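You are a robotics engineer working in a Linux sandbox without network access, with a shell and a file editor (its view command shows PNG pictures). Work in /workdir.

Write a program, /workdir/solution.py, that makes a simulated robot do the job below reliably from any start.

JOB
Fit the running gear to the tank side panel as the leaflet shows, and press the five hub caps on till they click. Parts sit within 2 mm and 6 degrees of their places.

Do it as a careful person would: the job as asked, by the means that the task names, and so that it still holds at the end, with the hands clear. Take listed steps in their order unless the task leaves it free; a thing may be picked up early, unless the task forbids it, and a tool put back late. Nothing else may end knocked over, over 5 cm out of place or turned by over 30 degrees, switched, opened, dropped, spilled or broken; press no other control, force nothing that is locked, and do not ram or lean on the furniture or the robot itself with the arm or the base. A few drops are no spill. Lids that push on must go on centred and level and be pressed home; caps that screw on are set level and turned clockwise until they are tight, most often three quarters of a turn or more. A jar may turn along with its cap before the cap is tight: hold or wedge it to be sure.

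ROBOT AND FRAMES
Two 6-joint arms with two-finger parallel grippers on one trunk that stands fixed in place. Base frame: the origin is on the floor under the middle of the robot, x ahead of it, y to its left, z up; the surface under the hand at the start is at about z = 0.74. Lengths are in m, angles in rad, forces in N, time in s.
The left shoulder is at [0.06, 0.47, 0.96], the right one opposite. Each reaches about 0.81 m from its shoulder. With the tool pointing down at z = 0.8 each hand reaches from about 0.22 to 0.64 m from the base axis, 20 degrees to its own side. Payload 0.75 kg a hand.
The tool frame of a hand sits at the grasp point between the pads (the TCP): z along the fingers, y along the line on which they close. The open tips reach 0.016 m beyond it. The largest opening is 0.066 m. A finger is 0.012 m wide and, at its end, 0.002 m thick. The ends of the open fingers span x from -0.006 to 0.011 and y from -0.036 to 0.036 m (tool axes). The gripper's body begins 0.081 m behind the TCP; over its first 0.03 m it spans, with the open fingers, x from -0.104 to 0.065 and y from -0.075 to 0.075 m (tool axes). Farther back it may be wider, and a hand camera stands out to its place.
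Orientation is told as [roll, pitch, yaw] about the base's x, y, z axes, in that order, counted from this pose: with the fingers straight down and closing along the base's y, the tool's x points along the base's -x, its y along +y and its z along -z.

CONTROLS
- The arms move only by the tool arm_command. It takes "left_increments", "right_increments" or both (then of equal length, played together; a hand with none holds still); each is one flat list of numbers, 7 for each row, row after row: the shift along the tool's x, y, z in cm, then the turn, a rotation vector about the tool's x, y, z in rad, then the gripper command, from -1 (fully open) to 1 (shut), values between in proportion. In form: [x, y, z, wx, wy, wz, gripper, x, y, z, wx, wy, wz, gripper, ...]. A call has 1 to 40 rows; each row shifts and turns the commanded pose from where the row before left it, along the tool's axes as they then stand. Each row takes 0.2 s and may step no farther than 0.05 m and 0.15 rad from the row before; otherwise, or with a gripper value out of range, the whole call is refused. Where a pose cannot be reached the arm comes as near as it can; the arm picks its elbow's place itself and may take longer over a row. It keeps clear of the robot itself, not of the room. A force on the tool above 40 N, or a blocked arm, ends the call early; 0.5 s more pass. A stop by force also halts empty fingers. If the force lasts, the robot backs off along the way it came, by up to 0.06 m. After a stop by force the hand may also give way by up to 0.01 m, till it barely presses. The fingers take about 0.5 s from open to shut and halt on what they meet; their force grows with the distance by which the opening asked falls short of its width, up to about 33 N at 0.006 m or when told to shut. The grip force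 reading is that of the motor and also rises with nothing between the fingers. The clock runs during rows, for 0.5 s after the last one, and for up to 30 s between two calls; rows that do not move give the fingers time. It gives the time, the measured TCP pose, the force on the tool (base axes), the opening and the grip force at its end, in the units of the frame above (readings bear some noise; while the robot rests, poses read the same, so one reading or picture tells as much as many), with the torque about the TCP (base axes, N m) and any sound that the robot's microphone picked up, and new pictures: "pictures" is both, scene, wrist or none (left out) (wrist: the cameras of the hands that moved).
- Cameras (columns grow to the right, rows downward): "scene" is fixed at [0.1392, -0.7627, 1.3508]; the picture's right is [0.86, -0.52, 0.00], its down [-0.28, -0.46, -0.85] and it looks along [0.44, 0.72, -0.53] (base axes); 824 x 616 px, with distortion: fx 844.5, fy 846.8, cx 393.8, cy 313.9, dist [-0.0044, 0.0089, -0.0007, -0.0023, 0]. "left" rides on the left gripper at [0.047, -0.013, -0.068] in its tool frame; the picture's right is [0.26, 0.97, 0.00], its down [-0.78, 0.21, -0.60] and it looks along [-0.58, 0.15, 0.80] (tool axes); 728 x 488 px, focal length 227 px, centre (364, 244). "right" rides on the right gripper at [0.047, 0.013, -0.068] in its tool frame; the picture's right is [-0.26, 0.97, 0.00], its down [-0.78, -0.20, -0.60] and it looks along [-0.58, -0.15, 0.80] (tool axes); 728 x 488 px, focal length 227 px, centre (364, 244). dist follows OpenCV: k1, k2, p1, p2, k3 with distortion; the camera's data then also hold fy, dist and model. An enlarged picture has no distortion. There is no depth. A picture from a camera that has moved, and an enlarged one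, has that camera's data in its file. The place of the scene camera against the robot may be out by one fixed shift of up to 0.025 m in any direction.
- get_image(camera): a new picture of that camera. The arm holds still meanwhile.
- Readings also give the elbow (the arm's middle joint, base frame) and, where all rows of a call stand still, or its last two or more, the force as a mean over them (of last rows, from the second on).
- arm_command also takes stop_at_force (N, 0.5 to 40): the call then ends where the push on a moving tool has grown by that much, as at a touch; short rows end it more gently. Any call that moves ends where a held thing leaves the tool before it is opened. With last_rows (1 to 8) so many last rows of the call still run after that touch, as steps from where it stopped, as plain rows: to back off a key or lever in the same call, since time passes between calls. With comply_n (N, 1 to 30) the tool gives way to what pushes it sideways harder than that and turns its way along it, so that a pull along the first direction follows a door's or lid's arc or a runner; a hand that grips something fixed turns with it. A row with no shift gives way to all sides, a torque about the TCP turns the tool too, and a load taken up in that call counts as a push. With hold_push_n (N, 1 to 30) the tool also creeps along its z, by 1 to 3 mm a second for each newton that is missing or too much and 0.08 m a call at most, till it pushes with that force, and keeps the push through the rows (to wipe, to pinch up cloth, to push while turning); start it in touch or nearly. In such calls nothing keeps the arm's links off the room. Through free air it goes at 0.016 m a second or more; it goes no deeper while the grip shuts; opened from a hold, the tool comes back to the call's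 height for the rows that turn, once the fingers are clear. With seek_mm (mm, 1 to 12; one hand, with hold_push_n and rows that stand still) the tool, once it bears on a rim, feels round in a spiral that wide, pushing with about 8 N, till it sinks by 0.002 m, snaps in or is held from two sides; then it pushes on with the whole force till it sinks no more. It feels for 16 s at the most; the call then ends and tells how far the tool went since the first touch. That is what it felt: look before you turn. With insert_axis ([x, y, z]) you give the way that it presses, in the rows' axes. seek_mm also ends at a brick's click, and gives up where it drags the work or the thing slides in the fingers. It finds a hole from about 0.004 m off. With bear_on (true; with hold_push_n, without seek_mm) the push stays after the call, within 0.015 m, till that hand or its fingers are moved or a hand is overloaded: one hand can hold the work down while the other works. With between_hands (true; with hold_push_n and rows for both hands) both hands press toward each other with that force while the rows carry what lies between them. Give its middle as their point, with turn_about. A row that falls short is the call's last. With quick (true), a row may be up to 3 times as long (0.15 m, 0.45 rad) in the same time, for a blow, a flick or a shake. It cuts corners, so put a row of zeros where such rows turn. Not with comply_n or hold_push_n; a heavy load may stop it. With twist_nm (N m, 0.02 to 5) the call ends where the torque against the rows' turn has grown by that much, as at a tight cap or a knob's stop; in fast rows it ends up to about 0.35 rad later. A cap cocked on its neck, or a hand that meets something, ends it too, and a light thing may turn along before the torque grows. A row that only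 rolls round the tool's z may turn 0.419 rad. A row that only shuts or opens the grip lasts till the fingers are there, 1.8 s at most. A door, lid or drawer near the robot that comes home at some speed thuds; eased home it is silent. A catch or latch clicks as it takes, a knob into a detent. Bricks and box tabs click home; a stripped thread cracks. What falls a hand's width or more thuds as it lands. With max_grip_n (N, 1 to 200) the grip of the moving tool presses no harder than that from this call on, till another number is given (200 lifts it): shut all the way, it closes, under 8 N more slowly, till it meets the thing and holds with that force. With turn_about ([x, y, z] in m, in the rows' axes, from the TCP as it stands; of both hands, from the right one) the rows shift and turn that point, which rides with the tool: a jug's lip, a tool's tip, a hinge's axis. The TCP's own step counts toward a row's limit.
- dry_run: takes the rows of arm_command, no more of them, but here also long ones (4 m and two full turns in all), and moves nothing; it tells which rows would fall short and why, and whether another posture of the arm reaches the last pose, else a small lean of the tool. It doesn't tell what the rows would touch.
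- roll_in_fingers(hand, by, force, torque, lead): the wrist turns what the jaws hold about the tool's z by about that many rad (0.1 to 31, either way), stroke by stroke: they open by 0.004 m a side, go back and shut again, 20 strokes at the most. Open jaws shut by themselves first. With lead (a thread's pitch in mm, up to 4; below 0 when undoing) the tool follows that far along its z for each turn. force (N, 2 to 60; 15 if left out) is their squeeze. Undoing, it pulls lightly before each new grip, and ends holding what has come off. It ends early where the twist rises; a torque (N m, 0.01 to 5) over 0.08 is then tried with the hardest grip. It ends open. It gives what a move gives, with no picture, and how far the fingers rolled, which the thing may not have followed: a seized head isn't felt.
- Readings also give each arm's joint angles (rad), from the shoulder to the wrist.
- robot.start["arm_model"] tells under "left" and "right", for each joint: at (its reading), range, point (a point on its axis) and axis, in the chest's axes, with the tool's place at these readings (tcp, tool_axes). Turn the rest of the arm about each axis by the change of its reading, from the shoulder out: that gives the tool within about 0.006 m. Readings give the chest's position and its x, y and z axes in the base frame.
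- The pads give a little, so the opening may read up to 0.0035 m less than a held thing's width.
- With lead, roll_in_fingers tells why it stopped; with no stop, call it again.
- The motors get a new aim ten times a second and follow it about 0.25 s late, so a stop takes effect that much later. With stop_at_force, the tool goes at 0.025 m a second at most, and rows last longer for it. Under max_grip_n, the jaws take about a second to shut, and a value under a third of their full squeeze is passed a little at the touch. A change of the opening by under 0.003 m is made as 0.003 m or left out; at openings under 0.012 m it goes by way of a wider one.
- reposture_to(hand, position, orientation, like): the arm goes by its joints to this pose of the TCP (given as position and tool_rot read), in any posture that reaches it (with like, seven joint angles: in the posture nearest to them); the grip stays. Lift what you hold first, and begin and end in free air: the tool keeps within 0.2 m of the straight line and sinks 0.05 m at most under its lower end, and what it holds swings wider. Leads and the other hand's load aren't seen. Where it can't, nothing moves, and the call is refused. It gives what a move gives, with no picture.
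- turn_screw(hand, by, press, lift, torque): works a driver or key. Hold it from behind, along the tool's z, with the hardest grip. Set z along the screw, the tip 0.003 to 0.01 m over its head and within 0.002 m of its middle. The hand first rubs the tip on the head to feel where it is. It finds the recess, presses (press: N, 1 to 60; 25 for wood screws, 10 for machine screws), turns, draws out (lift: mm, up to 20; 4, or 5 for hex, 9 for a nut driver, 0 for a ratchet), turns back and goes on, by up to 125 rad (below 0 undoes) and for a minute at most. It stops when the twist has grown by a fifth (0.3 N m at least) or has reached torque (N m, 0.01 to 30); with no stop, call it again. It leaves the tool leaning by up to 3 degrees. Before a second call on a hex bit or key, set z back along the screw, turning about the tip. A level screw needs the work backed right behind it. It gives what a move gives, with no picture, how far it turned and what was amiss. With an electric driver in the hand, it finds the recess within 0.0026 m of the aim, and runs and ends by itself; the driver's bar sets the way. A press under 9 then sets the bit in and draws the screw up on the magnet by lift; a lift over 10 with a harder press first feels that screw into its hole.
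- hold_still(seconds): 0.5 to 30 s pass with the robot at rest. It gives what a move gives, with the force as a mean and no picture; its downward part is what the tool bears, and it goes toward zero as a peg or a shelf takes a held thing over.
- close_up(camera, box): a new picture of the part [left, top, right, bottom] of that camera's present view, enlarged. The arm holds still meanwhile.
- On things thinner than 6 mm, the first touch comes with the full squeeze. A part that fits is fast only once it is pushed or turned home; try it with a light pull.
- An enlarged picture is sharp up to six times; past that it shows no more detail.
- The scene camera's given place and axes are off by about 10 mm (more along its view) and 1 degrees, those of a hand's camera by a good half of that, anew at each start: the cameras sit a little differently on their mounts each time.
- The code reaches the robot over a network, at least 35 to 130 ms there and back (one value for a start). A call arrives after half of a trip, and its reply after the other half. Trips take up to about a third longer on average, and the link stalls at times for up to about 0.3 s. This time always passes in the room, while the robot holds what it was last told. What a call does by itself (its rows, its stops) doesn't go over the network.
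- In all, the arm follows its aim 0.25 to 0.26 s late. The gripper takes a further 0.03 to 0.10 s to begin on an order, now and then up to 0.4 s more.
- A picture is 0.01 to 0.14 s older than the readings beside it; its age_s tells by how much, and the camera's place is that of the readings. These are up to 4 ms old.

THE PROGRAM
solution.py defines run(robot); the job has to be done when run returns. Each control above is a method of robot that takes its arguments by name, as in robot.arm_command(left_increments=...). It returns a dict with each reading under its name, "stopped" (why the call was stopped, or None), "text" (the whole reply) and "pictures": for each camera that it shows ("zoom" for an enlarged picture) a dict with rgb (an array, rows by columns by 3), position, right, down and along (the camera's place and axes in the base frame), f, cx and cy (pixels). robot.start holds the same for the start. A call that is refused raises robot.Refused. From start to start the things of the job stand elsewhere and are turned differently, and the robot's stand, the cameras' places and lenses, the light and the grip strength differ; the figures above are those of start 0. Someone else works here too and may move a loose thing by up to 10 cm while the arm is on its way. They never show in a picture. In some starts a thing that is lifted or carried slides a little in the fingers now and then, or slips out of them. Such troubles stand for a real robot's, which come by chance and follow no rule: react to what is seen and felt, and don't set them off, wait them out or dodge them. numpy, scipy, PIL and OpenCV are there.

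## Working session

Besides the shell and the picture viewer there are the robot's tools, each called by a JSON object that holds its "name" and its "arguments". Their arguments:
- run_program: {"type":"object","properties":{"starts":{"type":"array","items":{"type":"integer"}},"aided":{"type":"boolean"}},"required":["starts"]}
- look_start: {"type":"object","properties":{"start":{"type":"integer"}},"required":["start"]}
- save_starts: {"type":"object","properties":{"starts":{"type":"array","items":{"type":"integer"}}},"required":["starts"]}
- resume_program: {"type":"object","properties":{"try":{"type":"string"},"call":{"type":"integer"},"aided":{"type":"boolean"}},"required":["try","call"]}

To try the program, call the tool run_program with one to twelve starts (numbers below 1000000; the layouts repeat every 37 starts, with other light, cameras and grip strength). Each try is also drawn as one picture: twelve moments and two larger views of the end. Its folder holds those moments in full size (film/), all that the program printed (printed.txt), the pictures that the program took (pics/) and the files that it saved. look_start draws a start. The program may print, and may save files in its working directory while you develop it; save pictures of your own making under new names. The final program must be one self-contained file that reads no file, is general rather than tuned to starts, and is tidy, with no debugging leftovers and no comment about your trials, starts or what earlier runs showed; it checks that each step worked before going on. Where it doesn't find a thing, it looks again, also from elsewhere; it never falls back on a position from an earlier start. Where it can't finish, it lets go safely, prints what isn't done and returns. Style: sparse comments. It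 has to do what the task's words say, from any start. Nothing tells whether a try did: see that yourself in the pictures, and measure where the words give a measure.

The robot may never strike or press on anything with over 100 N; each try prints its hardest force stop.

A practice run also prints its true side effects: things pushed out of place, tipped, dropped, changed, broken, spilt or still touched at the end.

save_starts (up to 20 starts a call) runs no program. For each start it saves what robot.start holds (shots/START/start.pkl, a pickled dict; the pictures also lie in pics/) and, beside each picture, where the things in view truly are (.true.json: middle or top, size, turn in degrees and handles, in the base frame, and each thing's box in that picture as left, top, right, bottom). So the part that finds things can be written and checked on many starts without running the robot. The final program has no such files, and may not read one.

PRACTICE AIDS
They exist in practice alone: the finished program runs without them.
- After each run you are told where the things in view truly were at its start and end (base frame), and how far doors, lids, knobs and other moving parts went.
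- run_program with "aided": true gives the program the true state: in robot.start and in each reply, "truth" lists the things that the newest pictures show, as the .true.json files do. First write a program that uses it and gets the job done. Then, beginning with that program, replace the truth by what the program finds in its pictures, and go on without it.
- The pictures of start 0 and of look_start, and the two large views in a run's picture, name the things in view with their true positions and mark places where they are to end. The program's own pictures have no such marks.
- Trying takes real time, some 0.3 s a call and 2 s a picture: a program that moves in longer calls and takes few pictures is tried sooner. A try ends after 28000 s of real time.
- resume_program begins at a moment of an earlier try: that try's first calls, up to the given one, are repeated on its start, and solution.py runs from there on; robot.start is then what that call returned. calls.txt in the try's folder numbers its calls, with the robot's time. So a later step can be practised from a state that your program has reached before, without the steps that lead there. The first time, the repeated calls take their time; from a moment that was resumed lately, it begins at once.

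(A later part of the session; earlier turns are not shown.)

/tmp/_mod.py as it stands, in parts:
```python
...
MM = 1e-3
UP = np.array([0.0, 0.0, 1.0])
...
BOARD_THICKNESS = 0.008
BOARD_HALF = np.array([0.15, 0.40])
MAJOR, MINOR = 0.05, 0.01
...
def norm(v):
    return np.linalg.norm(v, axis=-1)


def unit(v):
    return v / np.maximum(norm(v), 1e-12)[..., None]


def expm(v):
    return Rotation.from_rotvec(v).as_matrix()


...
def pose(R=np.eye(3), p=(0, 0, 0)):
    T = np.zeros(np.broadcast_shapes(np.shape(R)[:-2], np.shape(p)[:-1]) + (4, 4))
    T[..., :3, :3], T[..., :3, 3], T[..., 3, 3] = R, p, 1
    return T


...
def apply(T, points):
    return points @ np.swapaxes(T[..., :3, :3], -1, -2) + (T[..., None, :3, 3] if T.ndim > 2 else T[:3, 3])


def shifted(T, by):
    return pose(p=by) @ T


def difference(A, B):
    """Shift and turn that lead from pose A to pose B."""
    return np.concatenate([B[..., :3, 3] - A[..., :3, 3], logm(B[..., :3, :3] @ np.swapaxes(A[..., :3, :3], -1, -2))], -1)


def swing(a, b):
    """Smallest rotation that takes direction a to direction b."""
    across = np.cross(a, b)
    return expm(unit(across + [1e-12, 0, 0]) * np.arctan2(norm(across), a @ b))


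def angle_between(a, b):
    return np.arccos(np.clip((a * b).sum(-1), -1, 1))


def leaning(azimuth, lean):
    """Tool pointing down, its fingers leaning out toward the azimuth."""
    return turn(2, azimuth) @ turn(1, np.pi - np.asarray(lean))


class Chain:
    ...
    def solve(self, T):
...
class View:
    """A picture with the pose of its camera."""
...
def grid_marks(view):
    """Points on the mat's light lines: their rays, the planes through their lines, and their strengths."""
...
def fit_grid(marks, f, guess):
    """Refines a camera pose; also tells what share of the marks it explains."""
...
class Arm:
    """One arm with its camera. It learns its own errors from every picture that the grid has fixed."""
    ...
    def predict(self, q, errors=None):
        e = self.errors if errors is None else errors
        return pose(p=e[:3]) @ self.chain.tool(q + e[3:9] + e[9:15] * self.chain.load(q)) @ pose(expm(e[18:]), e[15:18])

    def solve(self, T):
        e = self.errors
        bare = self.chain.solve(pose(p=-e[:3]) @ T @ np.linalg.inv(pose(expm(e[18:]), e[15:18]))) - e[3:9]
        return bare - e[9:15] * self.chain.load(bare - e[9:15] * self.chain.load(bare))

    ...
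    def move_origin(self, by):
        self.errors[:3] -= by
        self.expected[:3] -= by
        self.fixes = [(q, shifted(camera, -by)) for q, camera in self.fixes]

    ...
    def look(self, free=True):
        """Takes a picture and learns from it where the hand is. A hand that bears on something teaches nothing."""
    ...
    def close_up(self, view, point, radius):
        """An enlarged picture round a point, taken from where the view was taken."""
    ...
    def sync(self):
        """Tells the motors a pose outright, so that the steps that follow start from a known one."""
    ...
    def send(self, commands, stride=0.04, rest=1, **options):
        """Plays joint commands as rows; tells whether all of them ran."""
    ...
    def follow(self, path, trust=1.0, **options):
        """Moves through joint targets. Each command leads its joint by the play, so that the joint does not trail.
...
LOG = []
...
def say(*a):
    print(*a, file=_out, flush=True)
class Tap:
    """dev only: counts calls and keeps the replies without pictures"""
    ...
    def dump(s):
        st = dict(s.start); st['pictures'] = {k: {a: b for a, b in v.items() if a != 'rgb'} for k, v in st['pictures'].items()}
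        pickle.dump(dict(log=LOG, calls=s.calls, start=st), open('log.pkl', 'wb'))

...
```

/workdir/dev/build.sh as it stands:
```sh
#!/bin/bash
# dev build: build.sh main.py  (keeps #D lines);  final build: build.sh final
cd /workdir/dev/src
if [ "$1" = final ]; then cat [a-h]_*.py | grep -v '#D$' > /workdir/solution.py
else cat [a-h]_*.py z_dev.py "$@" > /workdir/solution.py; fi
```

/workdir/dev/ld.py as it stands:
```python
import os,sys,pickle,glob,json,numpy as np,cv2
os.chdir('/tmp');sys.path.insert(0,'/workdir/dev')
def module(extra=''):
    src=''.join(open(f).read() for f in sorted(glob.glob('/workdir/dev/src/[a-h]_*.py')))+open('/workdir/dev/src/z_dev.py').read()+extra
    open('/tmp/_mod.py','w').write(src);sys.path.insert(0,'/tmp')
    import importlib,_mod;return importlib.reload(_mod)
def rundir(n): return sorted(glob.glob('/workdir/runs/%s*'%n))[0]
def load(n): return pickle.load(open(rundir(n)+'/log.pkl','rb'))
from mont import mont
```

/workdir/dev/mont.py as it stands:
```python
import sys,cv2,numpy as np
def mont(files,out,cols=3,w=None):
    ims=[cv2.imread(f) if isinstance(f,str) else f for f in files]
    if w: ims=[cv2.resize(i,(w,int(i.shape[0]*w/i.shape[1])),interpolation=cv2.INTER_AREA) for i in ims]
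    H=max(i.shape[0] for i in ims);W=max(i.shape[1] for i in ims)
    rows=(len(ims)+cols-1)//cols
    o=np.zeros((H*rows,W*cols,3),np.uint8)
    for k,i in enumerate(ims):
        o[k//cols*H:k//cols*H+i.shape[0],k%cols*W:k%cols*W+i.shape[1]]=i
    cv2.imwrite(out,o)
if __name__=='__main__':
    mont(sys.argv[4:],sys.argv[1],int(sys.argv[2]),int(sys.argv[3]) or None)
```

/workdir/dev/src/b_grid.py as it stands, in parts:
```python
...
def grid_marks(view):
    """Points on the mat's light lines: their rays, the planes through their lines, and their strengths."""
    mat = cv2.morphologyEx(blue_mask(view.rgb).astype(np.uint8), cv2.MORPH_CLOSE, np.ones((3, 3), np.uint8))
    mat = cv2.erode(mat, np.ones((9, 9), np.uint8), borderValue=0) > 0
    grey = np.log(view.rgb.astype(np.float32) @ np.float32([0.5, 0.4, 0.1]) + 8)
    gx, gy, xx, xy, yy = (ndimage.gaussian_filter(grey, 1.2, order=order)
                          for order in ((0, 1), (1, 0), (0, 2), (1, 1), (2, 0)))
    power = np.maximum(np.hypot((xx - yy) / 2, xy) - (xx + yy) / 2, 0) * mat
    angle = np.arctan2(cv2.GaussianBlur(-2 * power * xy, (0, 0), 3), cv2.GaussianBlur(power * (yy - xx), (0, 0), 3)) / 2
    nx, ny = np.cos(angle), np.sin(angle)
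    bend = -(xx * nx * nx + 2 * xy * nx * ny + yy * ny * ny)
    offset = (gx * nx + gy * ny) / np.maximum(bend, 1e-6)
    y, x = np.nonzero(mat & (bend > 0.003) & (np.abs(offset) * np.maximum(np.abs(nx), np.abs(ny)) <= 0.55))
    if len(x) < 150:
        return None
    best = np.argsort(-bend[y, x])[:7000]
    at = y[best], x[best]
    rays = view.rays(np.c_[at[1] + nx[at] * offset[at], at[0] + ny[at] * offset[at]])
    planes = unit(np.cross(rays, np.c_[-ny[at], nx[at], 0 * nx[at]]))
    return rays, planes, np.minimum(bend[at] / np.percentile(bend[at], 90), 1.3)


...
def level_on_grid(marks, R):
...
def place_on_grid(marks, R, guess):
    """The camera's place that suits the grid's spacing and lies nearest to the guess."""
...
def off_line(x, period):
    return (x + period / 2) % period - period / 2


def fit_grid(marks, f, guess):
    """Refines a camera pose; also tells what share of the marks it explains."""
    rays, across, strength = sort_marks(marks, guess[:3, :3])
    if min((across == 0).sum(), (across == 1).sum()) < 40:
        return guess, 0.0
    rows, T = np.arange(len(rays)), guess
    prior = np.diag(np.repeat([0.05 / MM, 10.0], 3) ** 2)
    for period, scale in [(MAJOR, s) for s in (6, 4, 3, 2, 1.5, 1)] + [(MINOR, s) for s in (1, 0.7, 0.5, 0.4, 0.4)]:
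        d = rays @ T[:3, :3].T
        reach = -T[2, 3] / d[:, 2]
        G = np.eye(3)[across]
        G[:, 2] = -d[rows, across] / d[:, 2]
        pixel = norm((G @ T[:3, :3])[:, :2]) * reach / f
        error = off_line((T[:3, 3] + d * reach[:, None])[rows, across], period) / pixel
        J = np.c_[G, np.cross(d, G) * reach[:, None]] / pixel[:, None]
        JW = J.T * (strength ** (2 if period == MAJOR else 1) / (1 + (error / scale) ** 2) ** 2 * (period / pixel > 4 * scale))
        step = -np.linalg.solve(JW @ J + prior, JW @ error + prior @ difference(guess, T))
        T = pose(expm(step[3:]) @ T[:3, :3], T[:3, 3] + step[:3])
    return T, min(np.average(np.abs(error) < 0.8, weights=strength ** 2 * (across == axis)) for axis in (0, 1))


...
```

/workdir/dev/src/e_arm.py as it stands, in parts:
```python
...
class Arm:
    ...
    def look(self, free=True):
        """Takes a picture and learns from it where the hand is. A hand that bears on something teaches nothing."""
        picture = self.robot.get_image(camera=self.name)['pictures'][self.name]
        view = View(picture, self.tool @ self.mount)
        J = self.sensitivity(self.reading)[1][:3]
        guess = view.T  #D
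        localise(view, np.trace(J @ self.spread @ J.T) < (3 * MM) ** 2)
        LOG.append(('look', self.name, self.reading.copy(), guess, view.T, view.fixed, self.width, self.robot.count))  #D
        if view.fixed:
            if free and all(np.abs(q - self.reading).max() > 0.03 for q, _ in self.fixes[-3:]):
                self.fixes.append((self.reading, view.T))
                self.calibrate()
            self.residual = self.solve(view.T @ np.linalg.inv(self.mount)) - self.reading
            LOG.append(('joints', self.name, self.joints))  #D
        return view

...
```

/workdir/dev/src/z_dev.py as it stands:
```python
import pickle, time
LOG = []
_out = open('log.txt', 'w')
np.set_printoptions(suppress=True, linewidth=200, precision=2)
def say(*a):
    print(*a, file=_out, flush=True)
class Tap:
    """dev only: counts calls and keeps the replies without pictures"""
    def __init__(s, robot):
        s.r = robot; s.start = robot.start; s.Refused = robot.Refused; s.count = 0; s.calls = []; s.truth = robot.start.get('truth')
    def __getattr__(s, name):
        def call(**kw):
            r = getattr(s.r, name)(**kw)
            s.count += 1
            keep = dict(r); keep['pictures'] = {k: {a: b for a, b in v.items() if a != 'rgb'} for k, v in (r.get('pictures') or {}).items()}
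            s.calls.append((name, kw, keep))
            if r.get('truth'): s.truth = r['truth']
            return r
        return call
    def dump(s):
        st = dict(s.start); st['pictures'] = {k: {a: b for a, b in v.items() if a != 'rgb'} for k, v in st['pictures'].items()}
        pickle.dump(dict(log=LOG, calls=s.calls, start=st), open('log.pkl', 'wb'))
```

View /tmp/m.png

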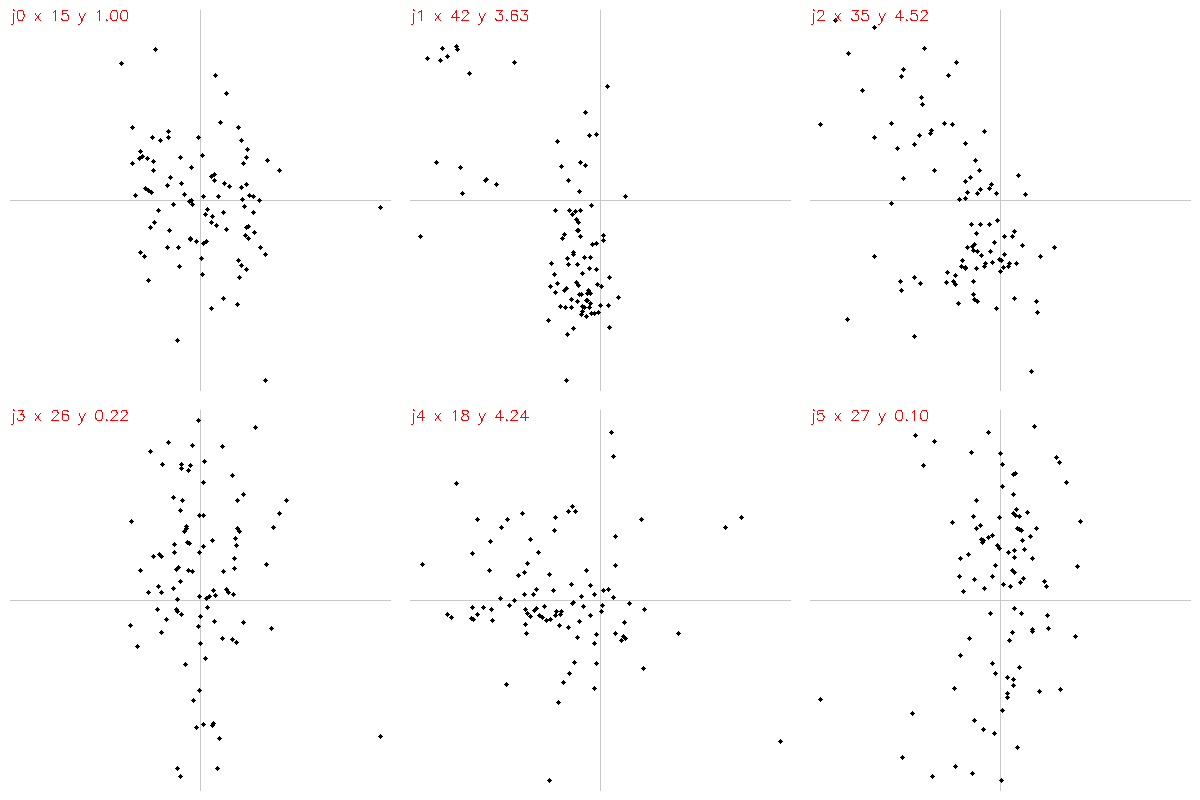

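```bash
cd /workdir/dev/src; cat > c_shapes.py <<'E'


# ---------------------------------------------------------------- shapes, and fitting them to edges in pictures

class Round:
    """A body of revolution, in mm.

    Each ring is (radius, height, slopes of the two faces that meet there, weight), each wall (radius, from, to).
    """

    def __init__(self, name, radius, height, rings, walls):
        self.name, self.radius, self.height = name, radius * MM, height * MM
        samples = []
        for r, z, low, high, weight in rings:
            count = 48 if r > 7 else 24
            samples += [(r * MM, z * MM, np.radians(low), np.radians(high), (i + 0.5) * 2 * np.pi / count, 0, weight)
                        for i in range(count)]
        for (r, z0, z1), side in itertools.product(walls, (1, -1)):
            samples += [(r * MM, z * MM, 0, 0, 0, side, 1) for z in np.linspace(z0, z1, 10)[1:-1]]
        *self.samples, self.weights = np.array(samples).T

    def outline(self, foot, axis, eye):
        """Edge points, their directions and whether they face the eye, for many poses at once."""
        r, z, low, high, angle, side = self.samples
        rise = ((eye - foot) * axis).sum(1, keepdims=True)
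        out = eye - foot - rise * axis + 1e-9
        far = norm(out)[:, None]
        axes = np.stack([out / far, np.cross(axis, out / far), axis], 1)
        angle = np.where(side == 0, angle, side * np.arccos(np.minimum(r / far, 1)))
        cos, sin = np.cos(angle), np.sin(angle)
        facing = np.maximum(*(np.cos(s) * (far * cos - r) + np.sin(s) * (rise - z) for s in (low, high)))
        points = foot[:, None] + np.stack([r * cos, r * sin, z + 0 * cos], -1) @ axes
        along = np.where((side == 0)[:, None], np.stack([-sin, cos, 0 * cos], -1), UP) @ axes
        return points, along, np.where(side == 0, facing > 0, far > r)


def wheel(name, radius, height, face, groove):
    rings = [(r, height, 90, 90, 1) for r in (4.5, 8.0, *face, radius - 0.75)]
    rings += [(radius, height - 0.8, 0, 45, 1), (radius, 0.8, 0, 0, 0.5)] + [(radius, z, 0, 0, 0.5) for z in groove]
    return Round(name, radius, height, rings, [(radius, 0.8, groove[0]), (radius, groove[1], height - 0.8)])


COVER = Round('final drive cover', 17, 10, [(4.5, 10, 90, 90, 1), (16.85, 9.85, 0, 90, 1), (17, 0.3, 0, 0, 1)], [(17, 0.3, 9.7)])
DRIVE = wheel('drive wheel', 20, 20, (16.0, 17.0), (7.4, 12.6))
IDLER = wheel('idler wheel', 15.5, 20, (12.5,), (7.4, 12.6))
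RUBBER = wheel('rubber-tyred wheel', 26, 22, (20.5, 21.5), (8.2, 13.8))
STEEL = wheel('steel-rimmed wheel', 25, 22, (21.6, 22.7), (8.2, 13.8))
CAP = Round('hub cap', 8, 12, [(8, 8.8, 0, 55, 1), (8, 6, 0, 0, 0.3), (7.9, 0.2, -90, 0, 1), (2.5, 0, -90, -90, 1)], [(8, 0.2, 8.8)])


class Part:
    def __init__(self, kind, foot, axis=UP):
        self.kind, self.foot, self.axis = kind, np.array(foot, float), np.array(axis, float)

    @property
    def middle(self):
        return self.foot + self.axis * self.kind.height / 2

    @property
    def tilt(self):
        return angle_between(self.axis, UP)

    @property
    def lowest(self):
        return self.middle[2] - self.kind.height / 2 * abs(self.axis[2]) - self.kind.radius * np.sin(self.tilt)

    def moved(self, T):
        return Part(self.kind, apply(T, self.foot), T[:3, :3] @ self.axis)

    def rim(self):
        angle = np.arange(16) * np.pi / 8
        ring = self.foot + self.kind.radius * np.c_[np.cos(angle), np.sin(angle), 0 * angle] @ swing(UP, self.axis).T
        return np.r_[ring, ring + self.kind.height * self.axis]

    def distance(self, points):
        d = points - self.middle
        along = d @ self.axis
        return outside(np.sqrt(np.maximum((d * d).sum(-1) - along ** 2, 0)) - self.kind.radius,
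                       np.abs(along) - self.kind.height / 2)


def outside(*gaps):
    """Distance from a solid, given how far a point lies beyond each of its faces."""
    gaps = np.array(gaps)
    return np.sqrt((np.maximum(gaps, 0) ** 2).sum(0)) + np.minimum(gaps.max(0), 0)


OPENING = 0.066
TIP, TIP_HALF = 0.016, 0.006
# tool z, the finger's two sides in tool x, its thickness
FINGER = np.array([(16, -6, 6, 2), (-50, -24, 33, 27), (-81, -20, 24, 27)]) * MM


def finger_points(opening, side, levels):
    back, front, thick = (np.interp(-levels, -FINGER[:, 0], column) for column in FINGER.T[1:])
    return np.concatenate([np.c_[x, side * (opening / 2 + y), levels]
                           for x in (back, (back + front) / 2, front) for y in (0 * thick, thick)])


def hand_points(opening, camera):
    """Points on a hand, and the room that each should have."""
    levels = np.array([16, 10, 3, -5, -15, -26, -38, -50, -65]) * MM
    fingers = np.concatenate([finger_points(opening, side, levels) for side in (1, -1)])
    rail = list(itertools.product((-0.03, 0.03), np.linspace(-0.075, 0.075, 7), (-0.081,)))
    housing = [(x, y, z) for x, z in ((-0.118, -0.123), (-0.106, -0.097), (-0.085, -0.106), (-0.06, -0.117))
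               for y in (-0.03, -0.01, 0.01, 0.03)]
    body = np.r_[rail, housing]
    points = np.r_[fingers, body, [camera + (0.005, 0, -0.007)]]
    return points, np.r_[0.5 * MM + 0.08 * (TIP - fingers[:, 2]), np.full(len(body), 8 * MM), 18 * MM]
E
cat > f_bench.py <<'E'


# ---------------------------------------------------------------- the bench, and planning on it

LEANS = np.radians(np.arange(-48, 49, 4.0))
AZIMUTHS = np.radians(np.arange(0, 360, 10.0))
STANCES = leaning(AZIMUTHS[:, None], LEANS)
LEAFLET_SLOPE = np.radians(20)


def strain(q, stretch=0.38):
    """How awkward a posture is; infinite where the arm cannot be trusted to hold it."""
    waist, lift, elbow, roll, pitch, spin = np.moveaxis(np.abs(q), -1, 0)
    able = (elbow > stretch) & (elbow < 2.5) & (lift < 1.36) & (waist < 1.6) & (roll < 1.9) & (pitch > 0.3) & (pitch < 2.05) & (spin < 2.9)
    cost = 0.3 * roll + 0.35 * spin + 2.5 * np.maximum(0.8 - elbow, 0) + 2.5 * np.maximum(0.6 - pitch, 0) + np.maximum(pitch - 1.7, 0)
    return np.where(able, cost, np.inf)


class Bench:
    """What is known to stand on the table."""

    def __init__(self):
        self.leaflet = np.array([BOARD_HALF[0], 0, -BOARD_THICKNESS]), np.array([1.0, 0, 0])
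        self.boxes = [(np.array([0.0, 0, 0.02]), np.r_[BOARD_HALF + 0.06, 0.025])]
        self.pins, self.loose, self.mounted = [], [], []

    def distance(self, points, skip=None):
        x, y, z = np.moveaxis(points, -1, 0)
        gap = np.minimum(z + BOARD_THICKNESS, outside(np.abs(x) - BOARD_HALF[0], np.abs(y) - BOARD_HALF[1], z))
        foot, back = self.leaflet
        face = (foot - points) @ (back * np.cos(LEAFLET_SLOPE) - UP * np.sin(LEAFLET_SLOPE))
        gap = np.minimum(gap, outside(face - 4 * MM, z - 0.27))
        low = z < 0.07
        near, gaps = points[low], [gap[low]]
        if len(near):
            gaps += [outside(*(np.abs(near - middle) - half).T) for middle, half in self.boxes]
            gaps += [thing.distance(near) for thing in self.pins + self.loose + self.mounted if thing is not skip]
            gap[low] = np.min(gaps, 0)
        return gap

    def room(self, arm, tools, opening, skip=None):
        points, need = hand_points(opening, arm.mount[:3, 3])
        return (self.distance(apply(tools, points), skip) - need).min(-1)

    def rate(self, arm, tools, opening, skip=None, way_in=UP, hover=0.05):
        """Cost of each tool pose, which the hand is to reach in a straight line."""
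        cost = np.maximum(strain(arm.solve(tools)), strain(arm.solve(shifted(tools, hover * way_in)), 0.3))
        able = np.isfinite(cost)
        if able.any():
            room = np.minimum(*(self.room(arm, shifted(tools[able], rise * way_in), opening, skip) for rise in (0, 0.012)))
            cost[able] += np.where(room < -0.5 * MM, np.inf, 2 * np.exp(-np.maximum(room, 0) / (2 * MM)))
        return cost

    def route(self, arm, goal):
        """Joint targets that lead to the goal, arched as far as is needed to stay clear."""
        t = np.linspace(0, 1, 11)[1:, None]
        line = arm.goal + t * (goal - arm.goal)
        paths = [line + np.sin(np.pi * t) * np.array([0, -lift, fold, 0, 0, 0])
                 for lift, fold in ((0, 0), (0.06, 0.03), (0.15, 0.15), (0.3, 0.4), (0.5, 0.6))]
        rooms = np.array([self.room(arm, arm.predict(path), arm.opening) for path in paths])
        wanted = min(0.02, rooms[0, -1], self.room(arm, arm.tool[None], arm.opening)[0]) - 2 * MM
        return list(paths[np.argmax(np.minimum(rooms.min(1), wanted))])

    def vantage(self, arms, point, distance):
        """The arm and tool pose that give the steepest look at a point, just above the gap between the fingers."""
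        choices = []
        for arm in arms:
            camera = arm.mount[:3, 3]
            sight = camera + distance * unit(np.array([0.012, 0, TIP]) - camera)
            tools = shifted(STANCES, point).reshape(-1, 4, 4) @ pose(p=-sight)
            cost = strain(arm.solve(tools)) + 2 * angle_between(tools[:, :3, :3] @ unit(camera - sight), UP)
            cost[self.room(arm, tools, OPENING) < 0.015] = np.inf
            choices.append((cost.min(), arm, tools[cost.argmin()]))
        cost, arm, tool = min(choices, key=lambda choice: choice[0])
        return (arm, tool) if np.isfinite(cost) else (None, None)
E
cat > x_test2.py <<'E'
def run(robot):
    robot=Tap(robot)
    try: go(robot)
    finally: robot.dump()
def go(robot):
    arms=[Arm(robot,n) for n in ('left','right')];B=Bench()
    T0=robot.start['truth']
    b=np.array([t for t in T0 if 'board' in t['name']][0]['centre'])*[1,1,0]
    LOG.append(('truth',T0,b))
    for a in arms:
        a.sync();a.move_origin(b)
    def T_of(a,p,lean,da=0):
        p=p+a.errors[:3];d=p-a.shoulder
        return pose(p=p)@leaning(np.arctan2(d[1],d[0])+da,lean)
    def park(o):
        if not getattr(o,'parked',0): o.follow(B.route(o,o.solve(T_of(o,np.array([.26,o.side*.4,1.02]),0))),trust=.3);o.parked=1
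    def to(a,T):
        park([o for o in arms if o is not a][0]);a.parked=0
        a.follow(B.route(a,a.solve(T)),trust=.3)
    for a in arms: park(a)
    for a in arms:
        sg=a.side
        for p,lean,da in (((.38,.28,.96),0,0),((.42,.36,.94),-.1,.45),((.36,.14,.95),.1,-.3)):
            to(a,T_of(a,np.array(p)*[1,sg,1],lean,da*sg));LOG.append(('tag','lookout'));v=a.look()
            if not v.fixed: say('not fixed',p)
    P=[(x,y,0) for y,xs in ((.34,(-.1,.1)),(.11,(.12,-.1)),(-.11,(-.1,.12)),(-.34,(.1,-.1))) for x in xs]
    for p in P:
        a,T=B.vantage(arms,np.array(p),.22)
        if a is None: say('no vantage',p);continue
        to(a,T);LOG.append(('tag','survey'));v=a.look();say(p,a.name,v.fixed,a.reading,T[:3,3]*1e3)
    things=[t for t in T0 if t.get('size',[1])[0]<.06]
    things.sort(key=lambda t:t['centre'][1])
    B.boxes=[(np.array([.076,0,0.01]),np.array([.035,.2,.027]))]
    B.loose=[Part(CAP if t['size'][0]<.02 else RUBBER,np.array(t['centre'])-b-[0,0,.748+t['size'][2]/2]) for t in things]
    for t in things:
        if t['tilt']<3 and np.random.rand()<.5: continue
        p=np.array(t['centre'])-b-[0,0,.748]
        a,T=B.vantage(arms,p,.145)
        if a is None: say('no vantage',p);continue
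        to(a,T);LOG.append(('tag','hover',t));v=a.look();a.close_up(v,p,t['size'][0]/2+.012)
    for a in arms:
        o,T=B.vantage([a],np.array([.06,a.side*.1,.03]),.17)
        if o is None: continue
        to(a,T);LOG.append(('tag','panel'));v=a.look();a.close_up(v,np.array([.056,a.side*.114,.025]),.03)
        o,T=B.vantage([a],np.array([-.05,a.side*.2,0]),.2)
        to(a,T)
        for op in (.066,.04,.016):
            a.opening=op;a.send([],rest=4);LOG.append(('tag','finger'));v=a.look();a.close_up(v,apply(a.tool,np.array([0,0,.005])),.035)
        a.opening=OPENING
        LOG.append(('cal',a.name,a.errors.copy(),a.mount.copy()))
E
../build.sh x_test2.py
```

```text
(no output)
```

{"name": "run_program", "arguments": {"starts": [37,42], "aided": true}}

```text
start 37: the program ran to its end; ended at 160 s after 84 calls; force stops 0; side effects: none; picture: runs/011_start37/film.png
truly, at the start (base frame, m): rubber-tyred road wheel middle [0.64, -0.271, 0.758], turned -164.0 degrees; steel-rimmed road wheel middle [0.633, 0.275, 0.759], turned 97.0 degrees; steel-rimmed road wheel middle [0.583, -0.38, 0.759], turned -66.0 degrees; steel-rimmed road wheel middle [0.434, 0.28, 0.759], turned -100.0 degrees; rubber-tyred road wheel middle [0.488, 0.141, 0.759], turned -103.0 degrees; final drive cover middle [0.516, 0.238, 0.753], turned -38.0 degrees; drive wheel middle [0.321, -0.187, 0.755], turned -77.0 degrees; small idler wheel middle [0.479, -0.34, 0.758], turned 18.0 degrees; hub cap middle [0.319, -0.12, 0.748], turned 99.0 degrees; hub cap middle [0.369, 0.221, 0.754], turned -167.0 degrees; hub cap middle [0.65, -0.076, 0.748], turned 99.0 degrees; hub cap middle [0.462, 0.032, 0.754], turned 133.0 degrees; hub cap middle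 [0.48, -0.095, 0.754], turned -19.0 degrees; wheels project board middle [0.485, 0.0, 0.746], turned -90.0 degrees; tank side panel middle [0.557, 0.0, 0.766], turned -90.0 degrees
truly, at the end (base frame, m): rubber-tyred road wheel middle [0.64, -0.271, 0.758], turned -164.0 degrees; steel-rimmed road wheel middle [0.633, 0.275, 0.759], turned 97.0 degrees; steel-rimmed road wheel middle [0.583, -0.38, 0.759], turned -66.0 degrees; steel-rimmed road wheel middle [0.434, 0.28, 0.759], turned -100.0 degrees; rubber-tyred road wheel middle [0.488, 0.141, 0.759], turned -103.0 degrees; final drive cover middle [0.516, 0.238, 0.753], turned -38.0 degrees; drive wheel middle [0.321, -0.187, 0.755], turned -77.0 degrees; small idler wheel middle [0.479, -0.34, 0.758], turned 18.0 degrees; hub cap middle [0.319, -0.12, 0.748], turned 99.0 degrees; hub cap middle [0.369, 0.221, 0.754], turned -167.0 degrees; hub cap middle [0.65, -0.076, 0.748], turned 99.0 degrees; hub cap middle [0.462, 0.032, 0.754], turned 133.0 degrees; hub cap middle [0.48, -0.095, 0.754], turned -19.0 degrees; wheels project board middle [0.485, 0.0, 0.746], turned -90.0 degrees; tank side panel middle [0.557, 0.0, 0.766], turned -90.0 degrees; wheels leaflet middle [0.796, 0.072, 0.873], turned -87.0 degrees

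start 42: the program ran to its end; ended at 139 s after 78 calls; force stops 0; side effects: none; picture: runs/011_start42/film.png
truly, at the start (base frame, m): rubber-tyred road wheel middle [0.43, -0.504, 0.751], turned 161.0 degrees; steel-rimmed road wheel middle [0.378, -0.002, 0.759], turned 123.0 degrees; steel-rimmed road wheel middle [0.551, -0.403, 0.759], turned 144.0 degrees; steel-rimmed road wheel middle [0.316, 0.117, 0.759], turned 54.0 degrees; rubber-tyred road wheel middle [0.506, 0.328, 0.759], turned 43.0 degrees; final drive cover middle [0.574, 0.209, 0.753], turned -3.0 degrees; drive wheel middle [0.446, -0.133, 0.758], turned -80.0 degrees; small idler wheel middle [0.464, -0.296, 0.758], turned -38.0 degrees; hub cap middle [0.593, -0.1, 0.749], turned 122.0 degrees; hub cap middle [0.463, 0.174, 0.754], turned 84.0 degrees; hub cap middle [0.347, 0.246, 0.754], turned -32.0 degrees; hub cap middle [0.429, -0.077, 0.754], turned -171.0 degrees; hub cap middle [0.609, -0.162, 0.746], turned -171.0 degrees; wheels project board middle [0.435, -0.05, 0.746], turned -90.0 degrees; tank side panel middle [0.507, -0.05, 0.766], turned -90.0 degrees; wheels leaflet middle [0.752, -0.046, 0.873], turned -89.0 degrees
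truly, at the end (base frame, m): rubber-tyred road wheel middle [0.43, -0.504, 0.751], turned 161.0 degrees; steel-rimmed road wheel middle [0.378, -0.002, 0.759], turned 123.0 degrees; steel-rimmed road wheel middle [0.551, -0.403, 0.759], turned 144.0 degrees; steel-rimmed road wheel middle [0.316, 0.117, 0.759], turned 54.0 degrees; rubber-tyred road wheel middle [0.506, 0.328, 0.759], turned 43.0 degrees; final drive cover middle [0.574, 0.209, 0.753], turned -3.0 degrees; drive wheel middle [0.446, -0.133, 0.758], turned -80.0 degrees; small idler wheel middle [0.464, -0.296, 0.758], turned -38.0 degrees; hub cap middle [0.593, -0.1, 0.749], turned 122.0 degrees; hub cap middle [0.463, 0.174, 0.754], turned 84.0 degrees; hub cap middle [0.347, 0.246, 0.754], turned -32.0 degrees; hub cap middle [0.429, -0.077, 0.754], turned -171.0 degrees; hub cap middle [0.609, -0.162, 0.746], turned -171.0 degrees; wheels project board middle [0.435, -0.05, 0.746], turned -90.0 degrees; tank side panel middle [0.507, -0.05, 0.766], turned -90.0 degrees; wheels leaflet middle [0.752, -0.046, 0.873], turned -89.0 degrees
```

```bash
cd /workdir; cat runs/011*/log.txt
```

```text
(-0.1, 0.34, 0) left True [-0.42  0.68  1.36  0.01  1.58  0.03] [-91.12 313.99 136.97]
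(0.1, 0.34, 0) left False [-0.25  0.93  0.86 -0.02  1.49  0.04] [ 68.06 332.37 135.79]
(0.12, 0.11, 0) left True [-0.72  1.02  0.81  0.46  1.06  1.99] [ 77.91 120.95 132.76]
(-0.1, 0.11, 0) left True [-0.86  0.97  0.8   0.02  1.7   0.13] [-114.95   99.72  138.52]
(-0.1, -0.11, 0) right True [ 0.86  0.94  0.85  0.02  1.62 -0.01] [-112.25 -100.05  138.97]
(0.12, -0.11, 0) right False [ 0.69  0.97  0.84 -0.37  0.96 -2.29] [  91.35 -125.77  135.98]
(0.1, -0.34, 0) right True [ 0.27  0.96  0.78  0.    1.52 -0.09] [  76.2  -331.88  137.58]
(-0.1, -0.34, 0) right True [0.41 0.64 1.41 0.04 1.48 0.04] [ -87.46 -318.65  137.65]
(-0.1, 0.34, 0) left True [-0.63  0.6   1.48 -0.    1.53  0.03] [-96.11 313.66 136.15]
(0.1, 0.34, 0) left True [-0.39  0.87  0.95 -0.    1.5   0.1 ] [ 75.23 333.88 136.36]
(0.12, 0.11, 0) left True [-0.79  0.97  0.84  0.38  1.02  2.14] [ 90.64 127.68 134.43]
(-0.1, 0.11, 0) left True [-1.    0.89  0.91 -0.01  1.58  0.02] [-119.73  108.81  137.31]
(-0.1, -0.11, 0) right True [ 0.9   0.88  1.01 -0.06  1.68  0.04] [-99.19 -85.22 137.83]
(0.12, -0.11, 0) right True [ 0.59  0.98  0.77 -0.06  1.41 -0.09] [  80.87 -122.86  133.85]
(0.1, -0.34, 0) right True [ 0.32  0.89  0.96 -0.3   1.56 -0.68] [  91.67 -323.82  138.85]
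(-0.1, -0.34, 0) right True [ 0.36  0.48  1.69 -0.07  1.41  0.01] [ -86.91 -318.95  137.83]
no vantage [ 0.17 -0.11 -0.  ]
```

```bash
cd /workdir; cat >> dev/ld.py <<'E'
def views(S,n):
    """yields (tag, view, arm, kind, width, guess)"""
    d=load(n);r=rundir(n);tag=None;out=[]
    for e in d['log']:
        if e[0]=='tag': tag=e[1:]
        if e[0] in('look','zoom'):
            k=e[-1];cam=e[1] if e[0]=='look' else 'zoom'
            pic=dict(d['calls'][k-1][2]['pictures'][cam])
            f=glob.glob(f'{r}/pics/{k:03d}_*.png')
            pic['rgb']=cv2.imread(f[0])[...,::-1].copy()
            v=S.View(pic,e[4] if e[0]=='look' else e[2]);v.fixed=e[5] if e[0]=='look' else e[3]
            v.tag=tag;v.arm=e[1];v.kind=e[0];v.width=e[-2];v.guess=e[3] if e[0]=='look' else None;v.k=k
            out.append(v)
    return d,out
E
python3 - <<'E'
import sys;sys.path.insert(0,'/workdir/dev')
from ld import *
S=module();d,V=views(S,'011_start37')
V=[v for v in V if v.tag[0] in('survey','lookout')]
mont([v.rgb[...,::-1] for v in V[:1]+V[6:]],'/tmp/m.png',3,600)
for v in V:
    m=S.grid_marks(v);T,s=S.fit_grid(m,v.f,v.guess);print(v.fixed,len(m[0]),round(s,2),S.difference(v.guess,T)*1e3)
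E
```

```text
Traceback (most recent call last):
  File "<stdin>", line 3, in <module>
  File "/workdir/dev/ld.py", line 19, in views
    pic['rgb']=cv2.imread(f[0])[...,::-1].copy()
                          ~^^^
IndexError: list index out of range
```

View /tmp/m.png

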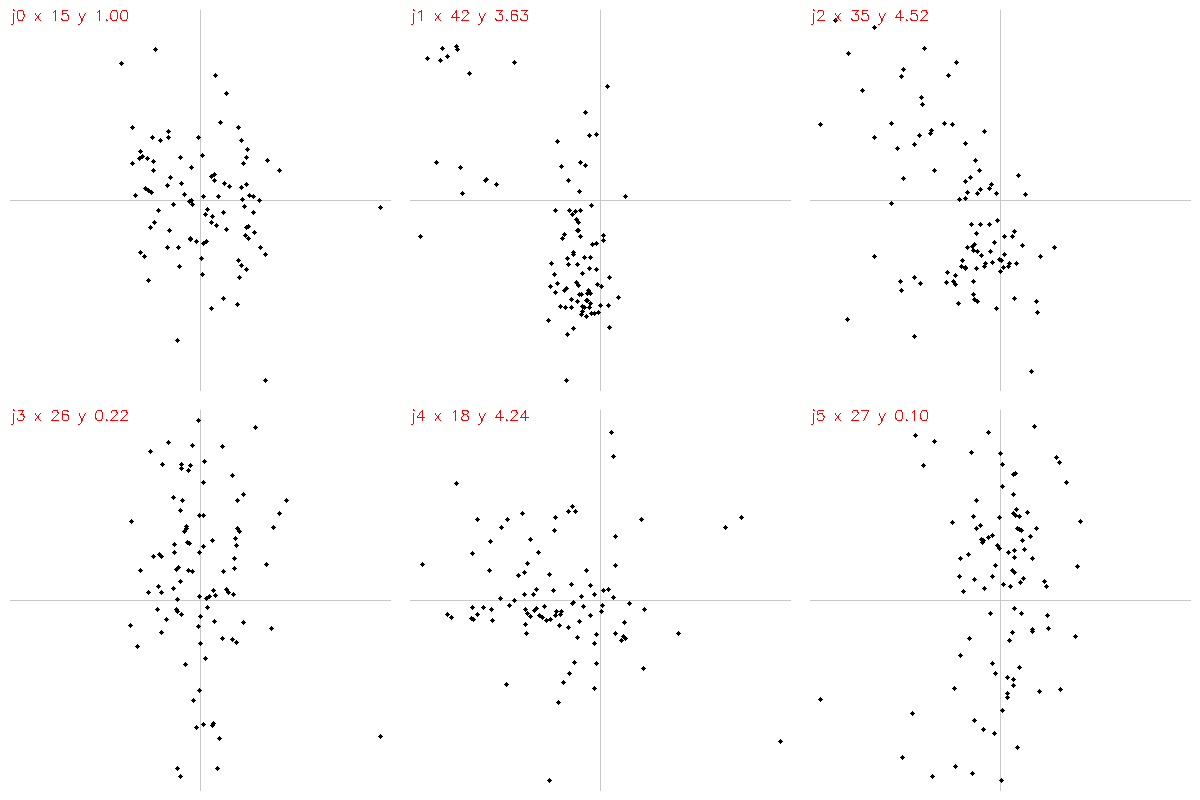

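```bash
cd /workdir; ls runs/011_start37/pics | grep png | head -12 | tr '\n' ' '; head -12 runs/011_start37/calls.txt | tr '\n' ';'; ls runs/011_start37/pics | grep png | tail -8; tail -4 runs/011_start37/calls.txt
```

```text
000_left.png 000_right.png 000_scene.png 007_left.png 010_left.png 013_left.png 017_right.png 019_right.png 022_right.png 026_left.png 028_left.png 031_left.png 1 0.8 s reposture_to;2 1.6 s reposture_to;3 4.6 s arm_command;4 7.7 s arm_command;5 10.7 s arm_command;6 10.8 s get_image;7 13.9 s arm_command;8 14.0 s get_image;9 19.1 s arm_command;10 19.2 s get_image;11 22.3 s arm_command;12 25.4 s arm_command;093_right.png
094_zoom.png
097_right.png
098_zoom.png
101_right.png
102_zoom.png
104_right.png
105_zoom.png
81 158.4 s close_up
82 160.0 s arm_command
83 160.1 s get_image
84 160.3 s close_up
```

```bash
cd /workdir; python3 - <<'E'
s=open('dev/ld.py').read()
s=s.replace("    for e in d['log']:\n        if e[0]=='tag'","    F=sorted([f for f in glob.glob(r+'/pics/*.png') if '/000_' not in f],key=lambda f:int(os.path.basename(f).split('_')[0]))\n    F=dict(zip([i+1 for i,c in enumerate(d['calls']) if c[2]['pictures']],F))\n    for e in d['log']:\n        if e[0]=='tag'")
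s=s.replace("            f=glob.glob(f'{r}/pics/{k:03d}_*.png')\n","            if not lo<=k<=hi: continue\n            f=[F[k]]\n").replace("def views(S,n):","def views(S,n,lo=0,hi=1e9):")
open('dev/ld.py','w').write(s)
E
python3 - <<'E'
import sys;sys.path.insert(0,'/workdir/dev')
from ld import *
S=module();d,V=views(S,'011_start37')
V=[v for v in V if v.tag[0] in('survey','lookout')]
mont([v.rgb[...,::-1] for v in V[:1]+V[6:]],'/tmp/m.png',3,600)
for v in V:
    m=S.grid_marks(v);T,s=S.fit_grid(m,v.f,v.guess);print(v.fixed,len(m[0]),round(s,2),S.difference(v.guess,T)*1e3)
E
```

```text
True 4746 0.98 [ -9.31  -4.16  -1.48  -1.94 -58.97 -69.25]
True 7000 0.97 [ 1.71 -0.04  0.61 -7.89 -4.29  2.17]
True 7000 0.96 [ 2.64  0.61 -1.56  6.46  1.97 -2.07]
True 5327 0.99 [ -0.25  -0.59   2.69 -24.42  10.1   -2.96]
True 7000 0.97 [-0.12  0.47 -0.02 -2.83  3.65  0.97]
True 7000 0.96 [-1.77 -2.32 -0.66  3.5  -0.86  2.19]
True 5422 0.98 [ 0.47  0.57  0.28 -0.06 -0.87  1.56]
False 7000 0.98 [ 1.22 -0.51 -0.34  2.31  4.2  -4.04]
True 7000 0.97 [ 1.13 -0.03 -1.5  -6.4   6.26 -9.58]
True 7000 0.97 [-0.33 -0.73  0.64  2.84 -1.07  2.16]
True 7000 0.98 [-0.8   0.59  0.   -2.75 -2.19 -5.49]
False 7000 0.95 [  4.16  -0.1    0.42 -11.56   3.16  -6.81]
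True 7000 0.99 [ 1.15 -1.77  0.68  1.88  5.56 -0.2 ]
True 6326 0.98 [-1.93 -0.41 -0.68 -0.3  -5.   -0.65]
```

View /tmp/m.png

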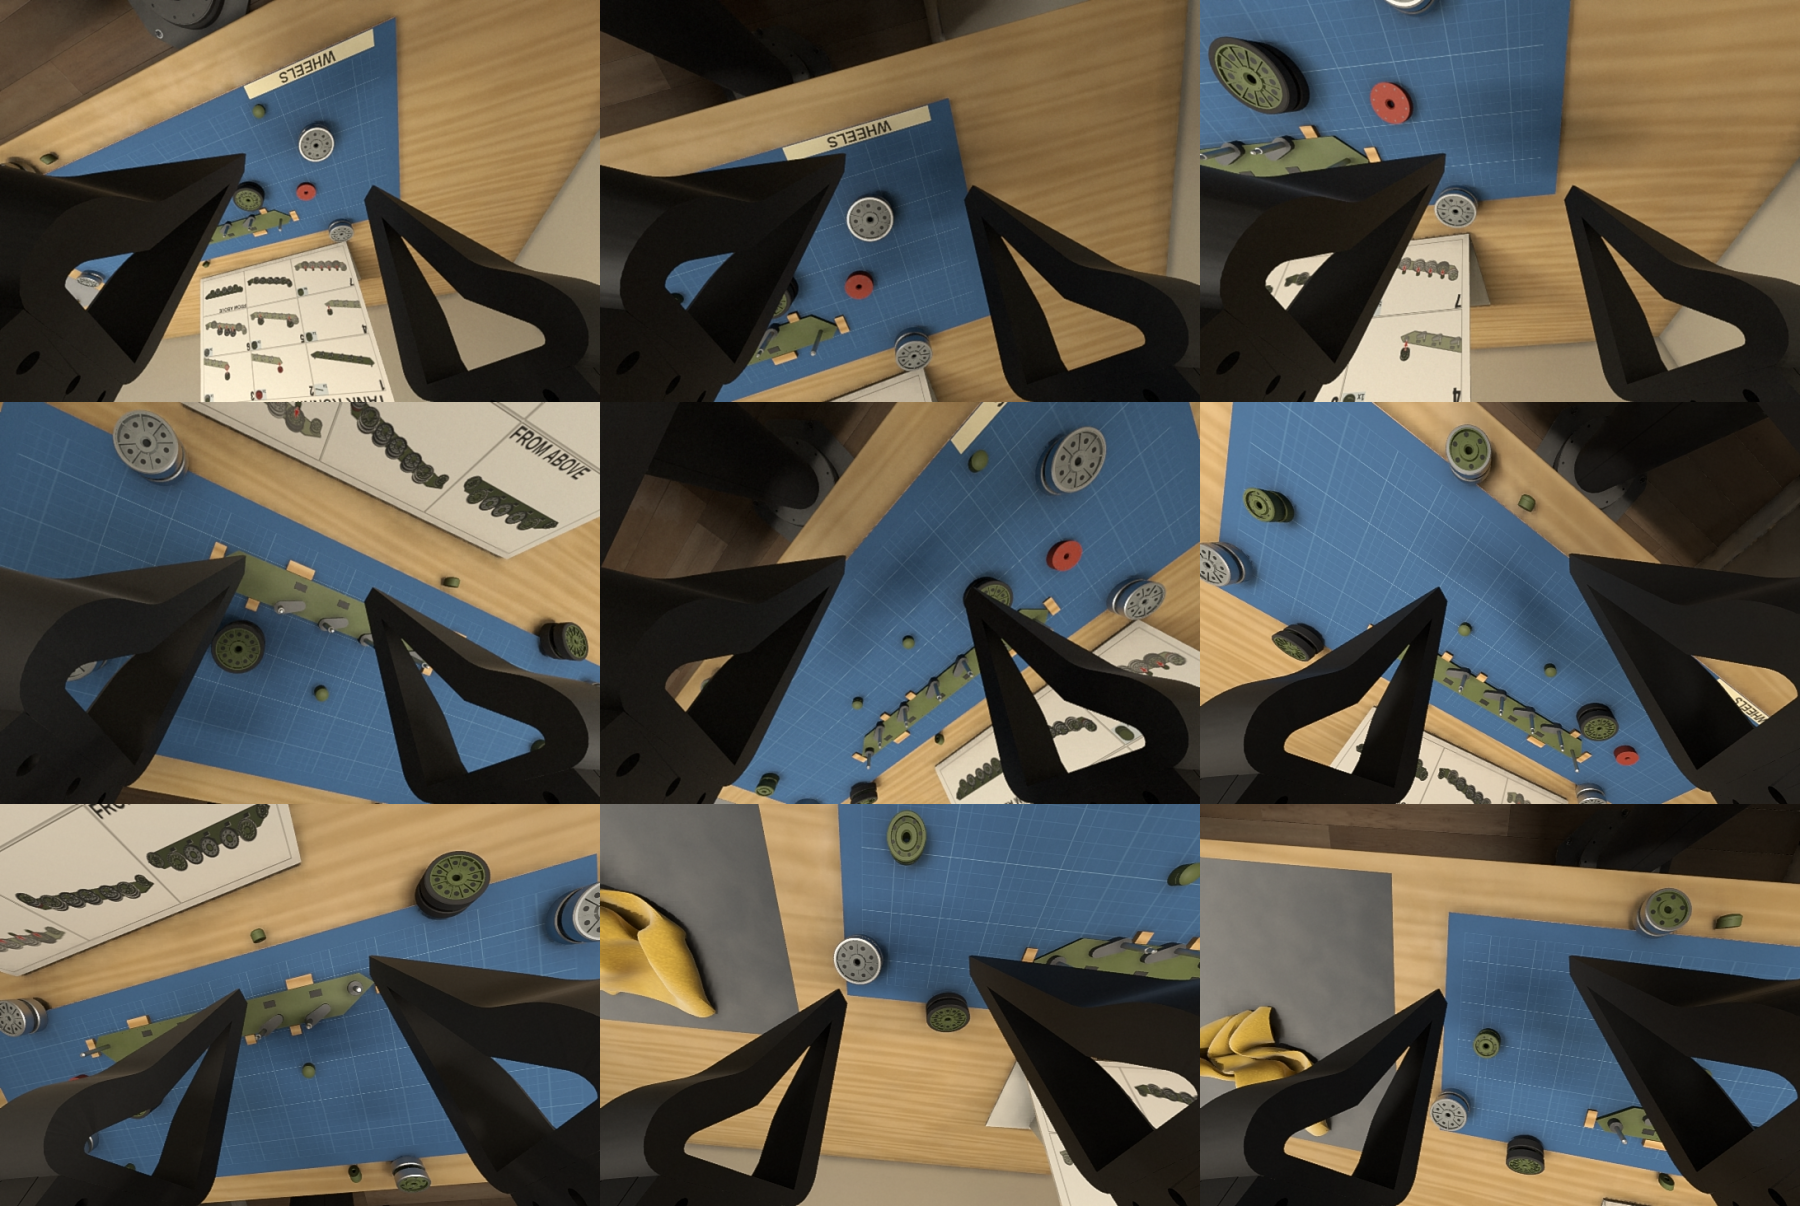

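```bash
cd /workdir; python3 - <<'E'
s=open('dev/src/b_grid.py').read()
i=s.index("    return T, min(np.average")
s=s[:i]+'''    near = np.abs(error) < 0.8
    line = np.rint((T[:3, 3] + d * reach[:, None])[rows, across] / MINOR) % 5
    for axis in (0, 1):
        mine = across == axis
        weights = [strength[mine & near & (line == i)] for i in range(5)]
        if np.argmax([w.sum() / (len(w) + 10) for w in weights]) or np.average(near[mine], weights=strength[mine] ** 2) < 0.85:
            return None
    return T


def localise(view, doubt):
    """Corrects the view's pose by the grid; the doubt is how far off its place may be."""
    marks, guess = grid_marks(view), view.T
    if marks is None:
        return

    def starts():
        yield guess
        yield pose(guess[:3, :3], place_on_grid(marks, guess[:3, :3], guess[:3, 3]))
        for nudge in [(0, 0, 0), (0, 0, 0.12), (0, 0, -0.12), *itertools.product((0.08, -0.08), (0.08, -0.08), (0,))]:
            R = level_on_grid(marks, expm(nudge) @ guess[:3, :3])
            yield pose(R, place_on_grid(marks, R, guess[:3, 3]))

    for start in starts():
        T = fit_grid(marks, view.f, start)
        if T is not None and norm(T[:3, 3] - guess[:3, 3]) < doubt and norm(difference(guess, T)[3:]) < 6 * doubt:
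            view.T, view.fixed = T, True
            return
'''
s=s.replace('''    """Refines a camera pose; also tells what share of the marks it explains."""''','''    """Refines a camera pose. Gives None unless the marks then lie on the grid, the strongest on its major lines."""''').replace("        return guess, 0.0\n","        return None\n")
open('dev/src/b_grid.py','w').write(s)
s=open('dev/src/e_arm.py').read()
s=s.replace("localise(view, np.trace(J @ self.spread @ J.T) < (3 * MM) ** 2)","localise(view, min(9 * MM + 3 * np.sqrt(np.trace(J @ self.spread @ J.T)), 0.05))")
open('dev/src/e_arm.py','w').write(s)
E
cat > dev/t8.py <<'E'
import sys,time;sys.path.insert(0,'/workdir/dev')
from ld import *
S=module();rng=np.random.default_rng(0)
for run in sys.argv[1:]:
  d,V=views(S,run);ok=0;n=0;t=time.time();wrong=0;o=[]
  for v in V:
    if v.kind!='look':continue
    v.T=v.guess;v.fixed=False;S.localise(v,.05 if v.tag[0]=='lookout' else .012)
    if not v.fixed: print('miss',v.k,v.tag[0]);continue
    T=v.T
    if v.tag[0] not in('lookout','survey'):continue
    for i in range(3):
        v.T=S.pose(S.expm(rng.normal(size=3)*.06)@T[:3,:3],T[:3,3]+rng.normal(size=3)*.007);v.fixed=False
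        S.localise(v,.05);n+=1;ok+=v.fixed;wrong+=v.fixed and S.norm(v.T[:3,3]-T[:3,3])>.001
        if not v.fixed:o.append((v.k,v.tag[0]))
  print(run,ok,n,wrong,time.time()-t,o)
E
python3 dev/t8.py 011_start37 011_start42
```

```text
011_start37 41 42 12 3.2161147594451904 [(22, 'survey')]
011_start42 41 42 8 2.6821768283843994 [(24, 'survey')]
```

```bash
cd /workdir; sed -i 's/        if not v.fixed:o.append((v.k,v.tag\[0\]))/        if not v.fixed:o.append((v.k,v.tag[0]))\n        elif S.norm(v.T[:3,3]-T[:3,3])>.001: print(v.k,v.tag[0],S.difference(T,v.T)*1e3)/' dev/t8.py; python3 dev/t8.py 011_start37
```

```text
6 lookout [  0.17 -50.08   0.14   0.28   0.67   0.14]
10 lookout [-0.01 50.05  0.04 -0.19  0.03 -0.09]
13 lookout [  0.02 -49.96   0.01  -0.11   0.08  -0.02]
15 lookout [-50.    -0.01  -0.     0.04   0.     0.01]
17 lookout [-50.07  -0.24   0.09   0.82  -0.12   0.2 ]
20 survey [  0.   -49.98   0.    -0.07   0.01   0.  ]
20 survey [ 0.02 50.    0.02  0.02  0.08 -0.01]
26 survey [-0.02 50.03 -0.   -0.09 -0.09 -0.05]
33 survey [49.99  0.01  0.03 -0.07 -0.04 -0.01]
35 survey [  0.02 -49.95   0.07  -0.18   0.19  -0.13]
35 survey [ 0.04 49.98 -0.06  0.13 -0.    0.02]
35 survey [-50.16  -0.46  -0.19   1.93  -0.77   0.69]
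011_start37 41 42 12 3.1951701641082764 [(22, 'survey')]
```

```bash
cd /workdir; python3 - <<'E'
s=open('dev/src/b_grid.py').read()
s=s.replace('''        if T is not None and norm(T[:3, 3] - guess[:3, 3]) < doubt and norm(difference(guess, T)[3:]) < 6 * doubt:
''','''        if T is None:
            continue
        T[:2, 3] = guess[:2, 3] + off_line(T[:2, 3] - guess[:2, 3], MAJOR)
        if norm(T[:3, 3] - guess[:3, 3]) < doubt and norm(difference(guess, T)[3:]) < 6 * doubt:
''')
open('dev/src/b_grid.py','w').write(s)
E
sed -i 's/self.room(arm, tools, OPENING) < 0.015/self.room(arm, tools, OPENING) < 0.008/' dev/src/f_bench.py; python3 dev/t8.py 011_start37; dev/build.sh x_test2.py
```

```text
011_start37 42 42 0 2.9496424198150635 []
```

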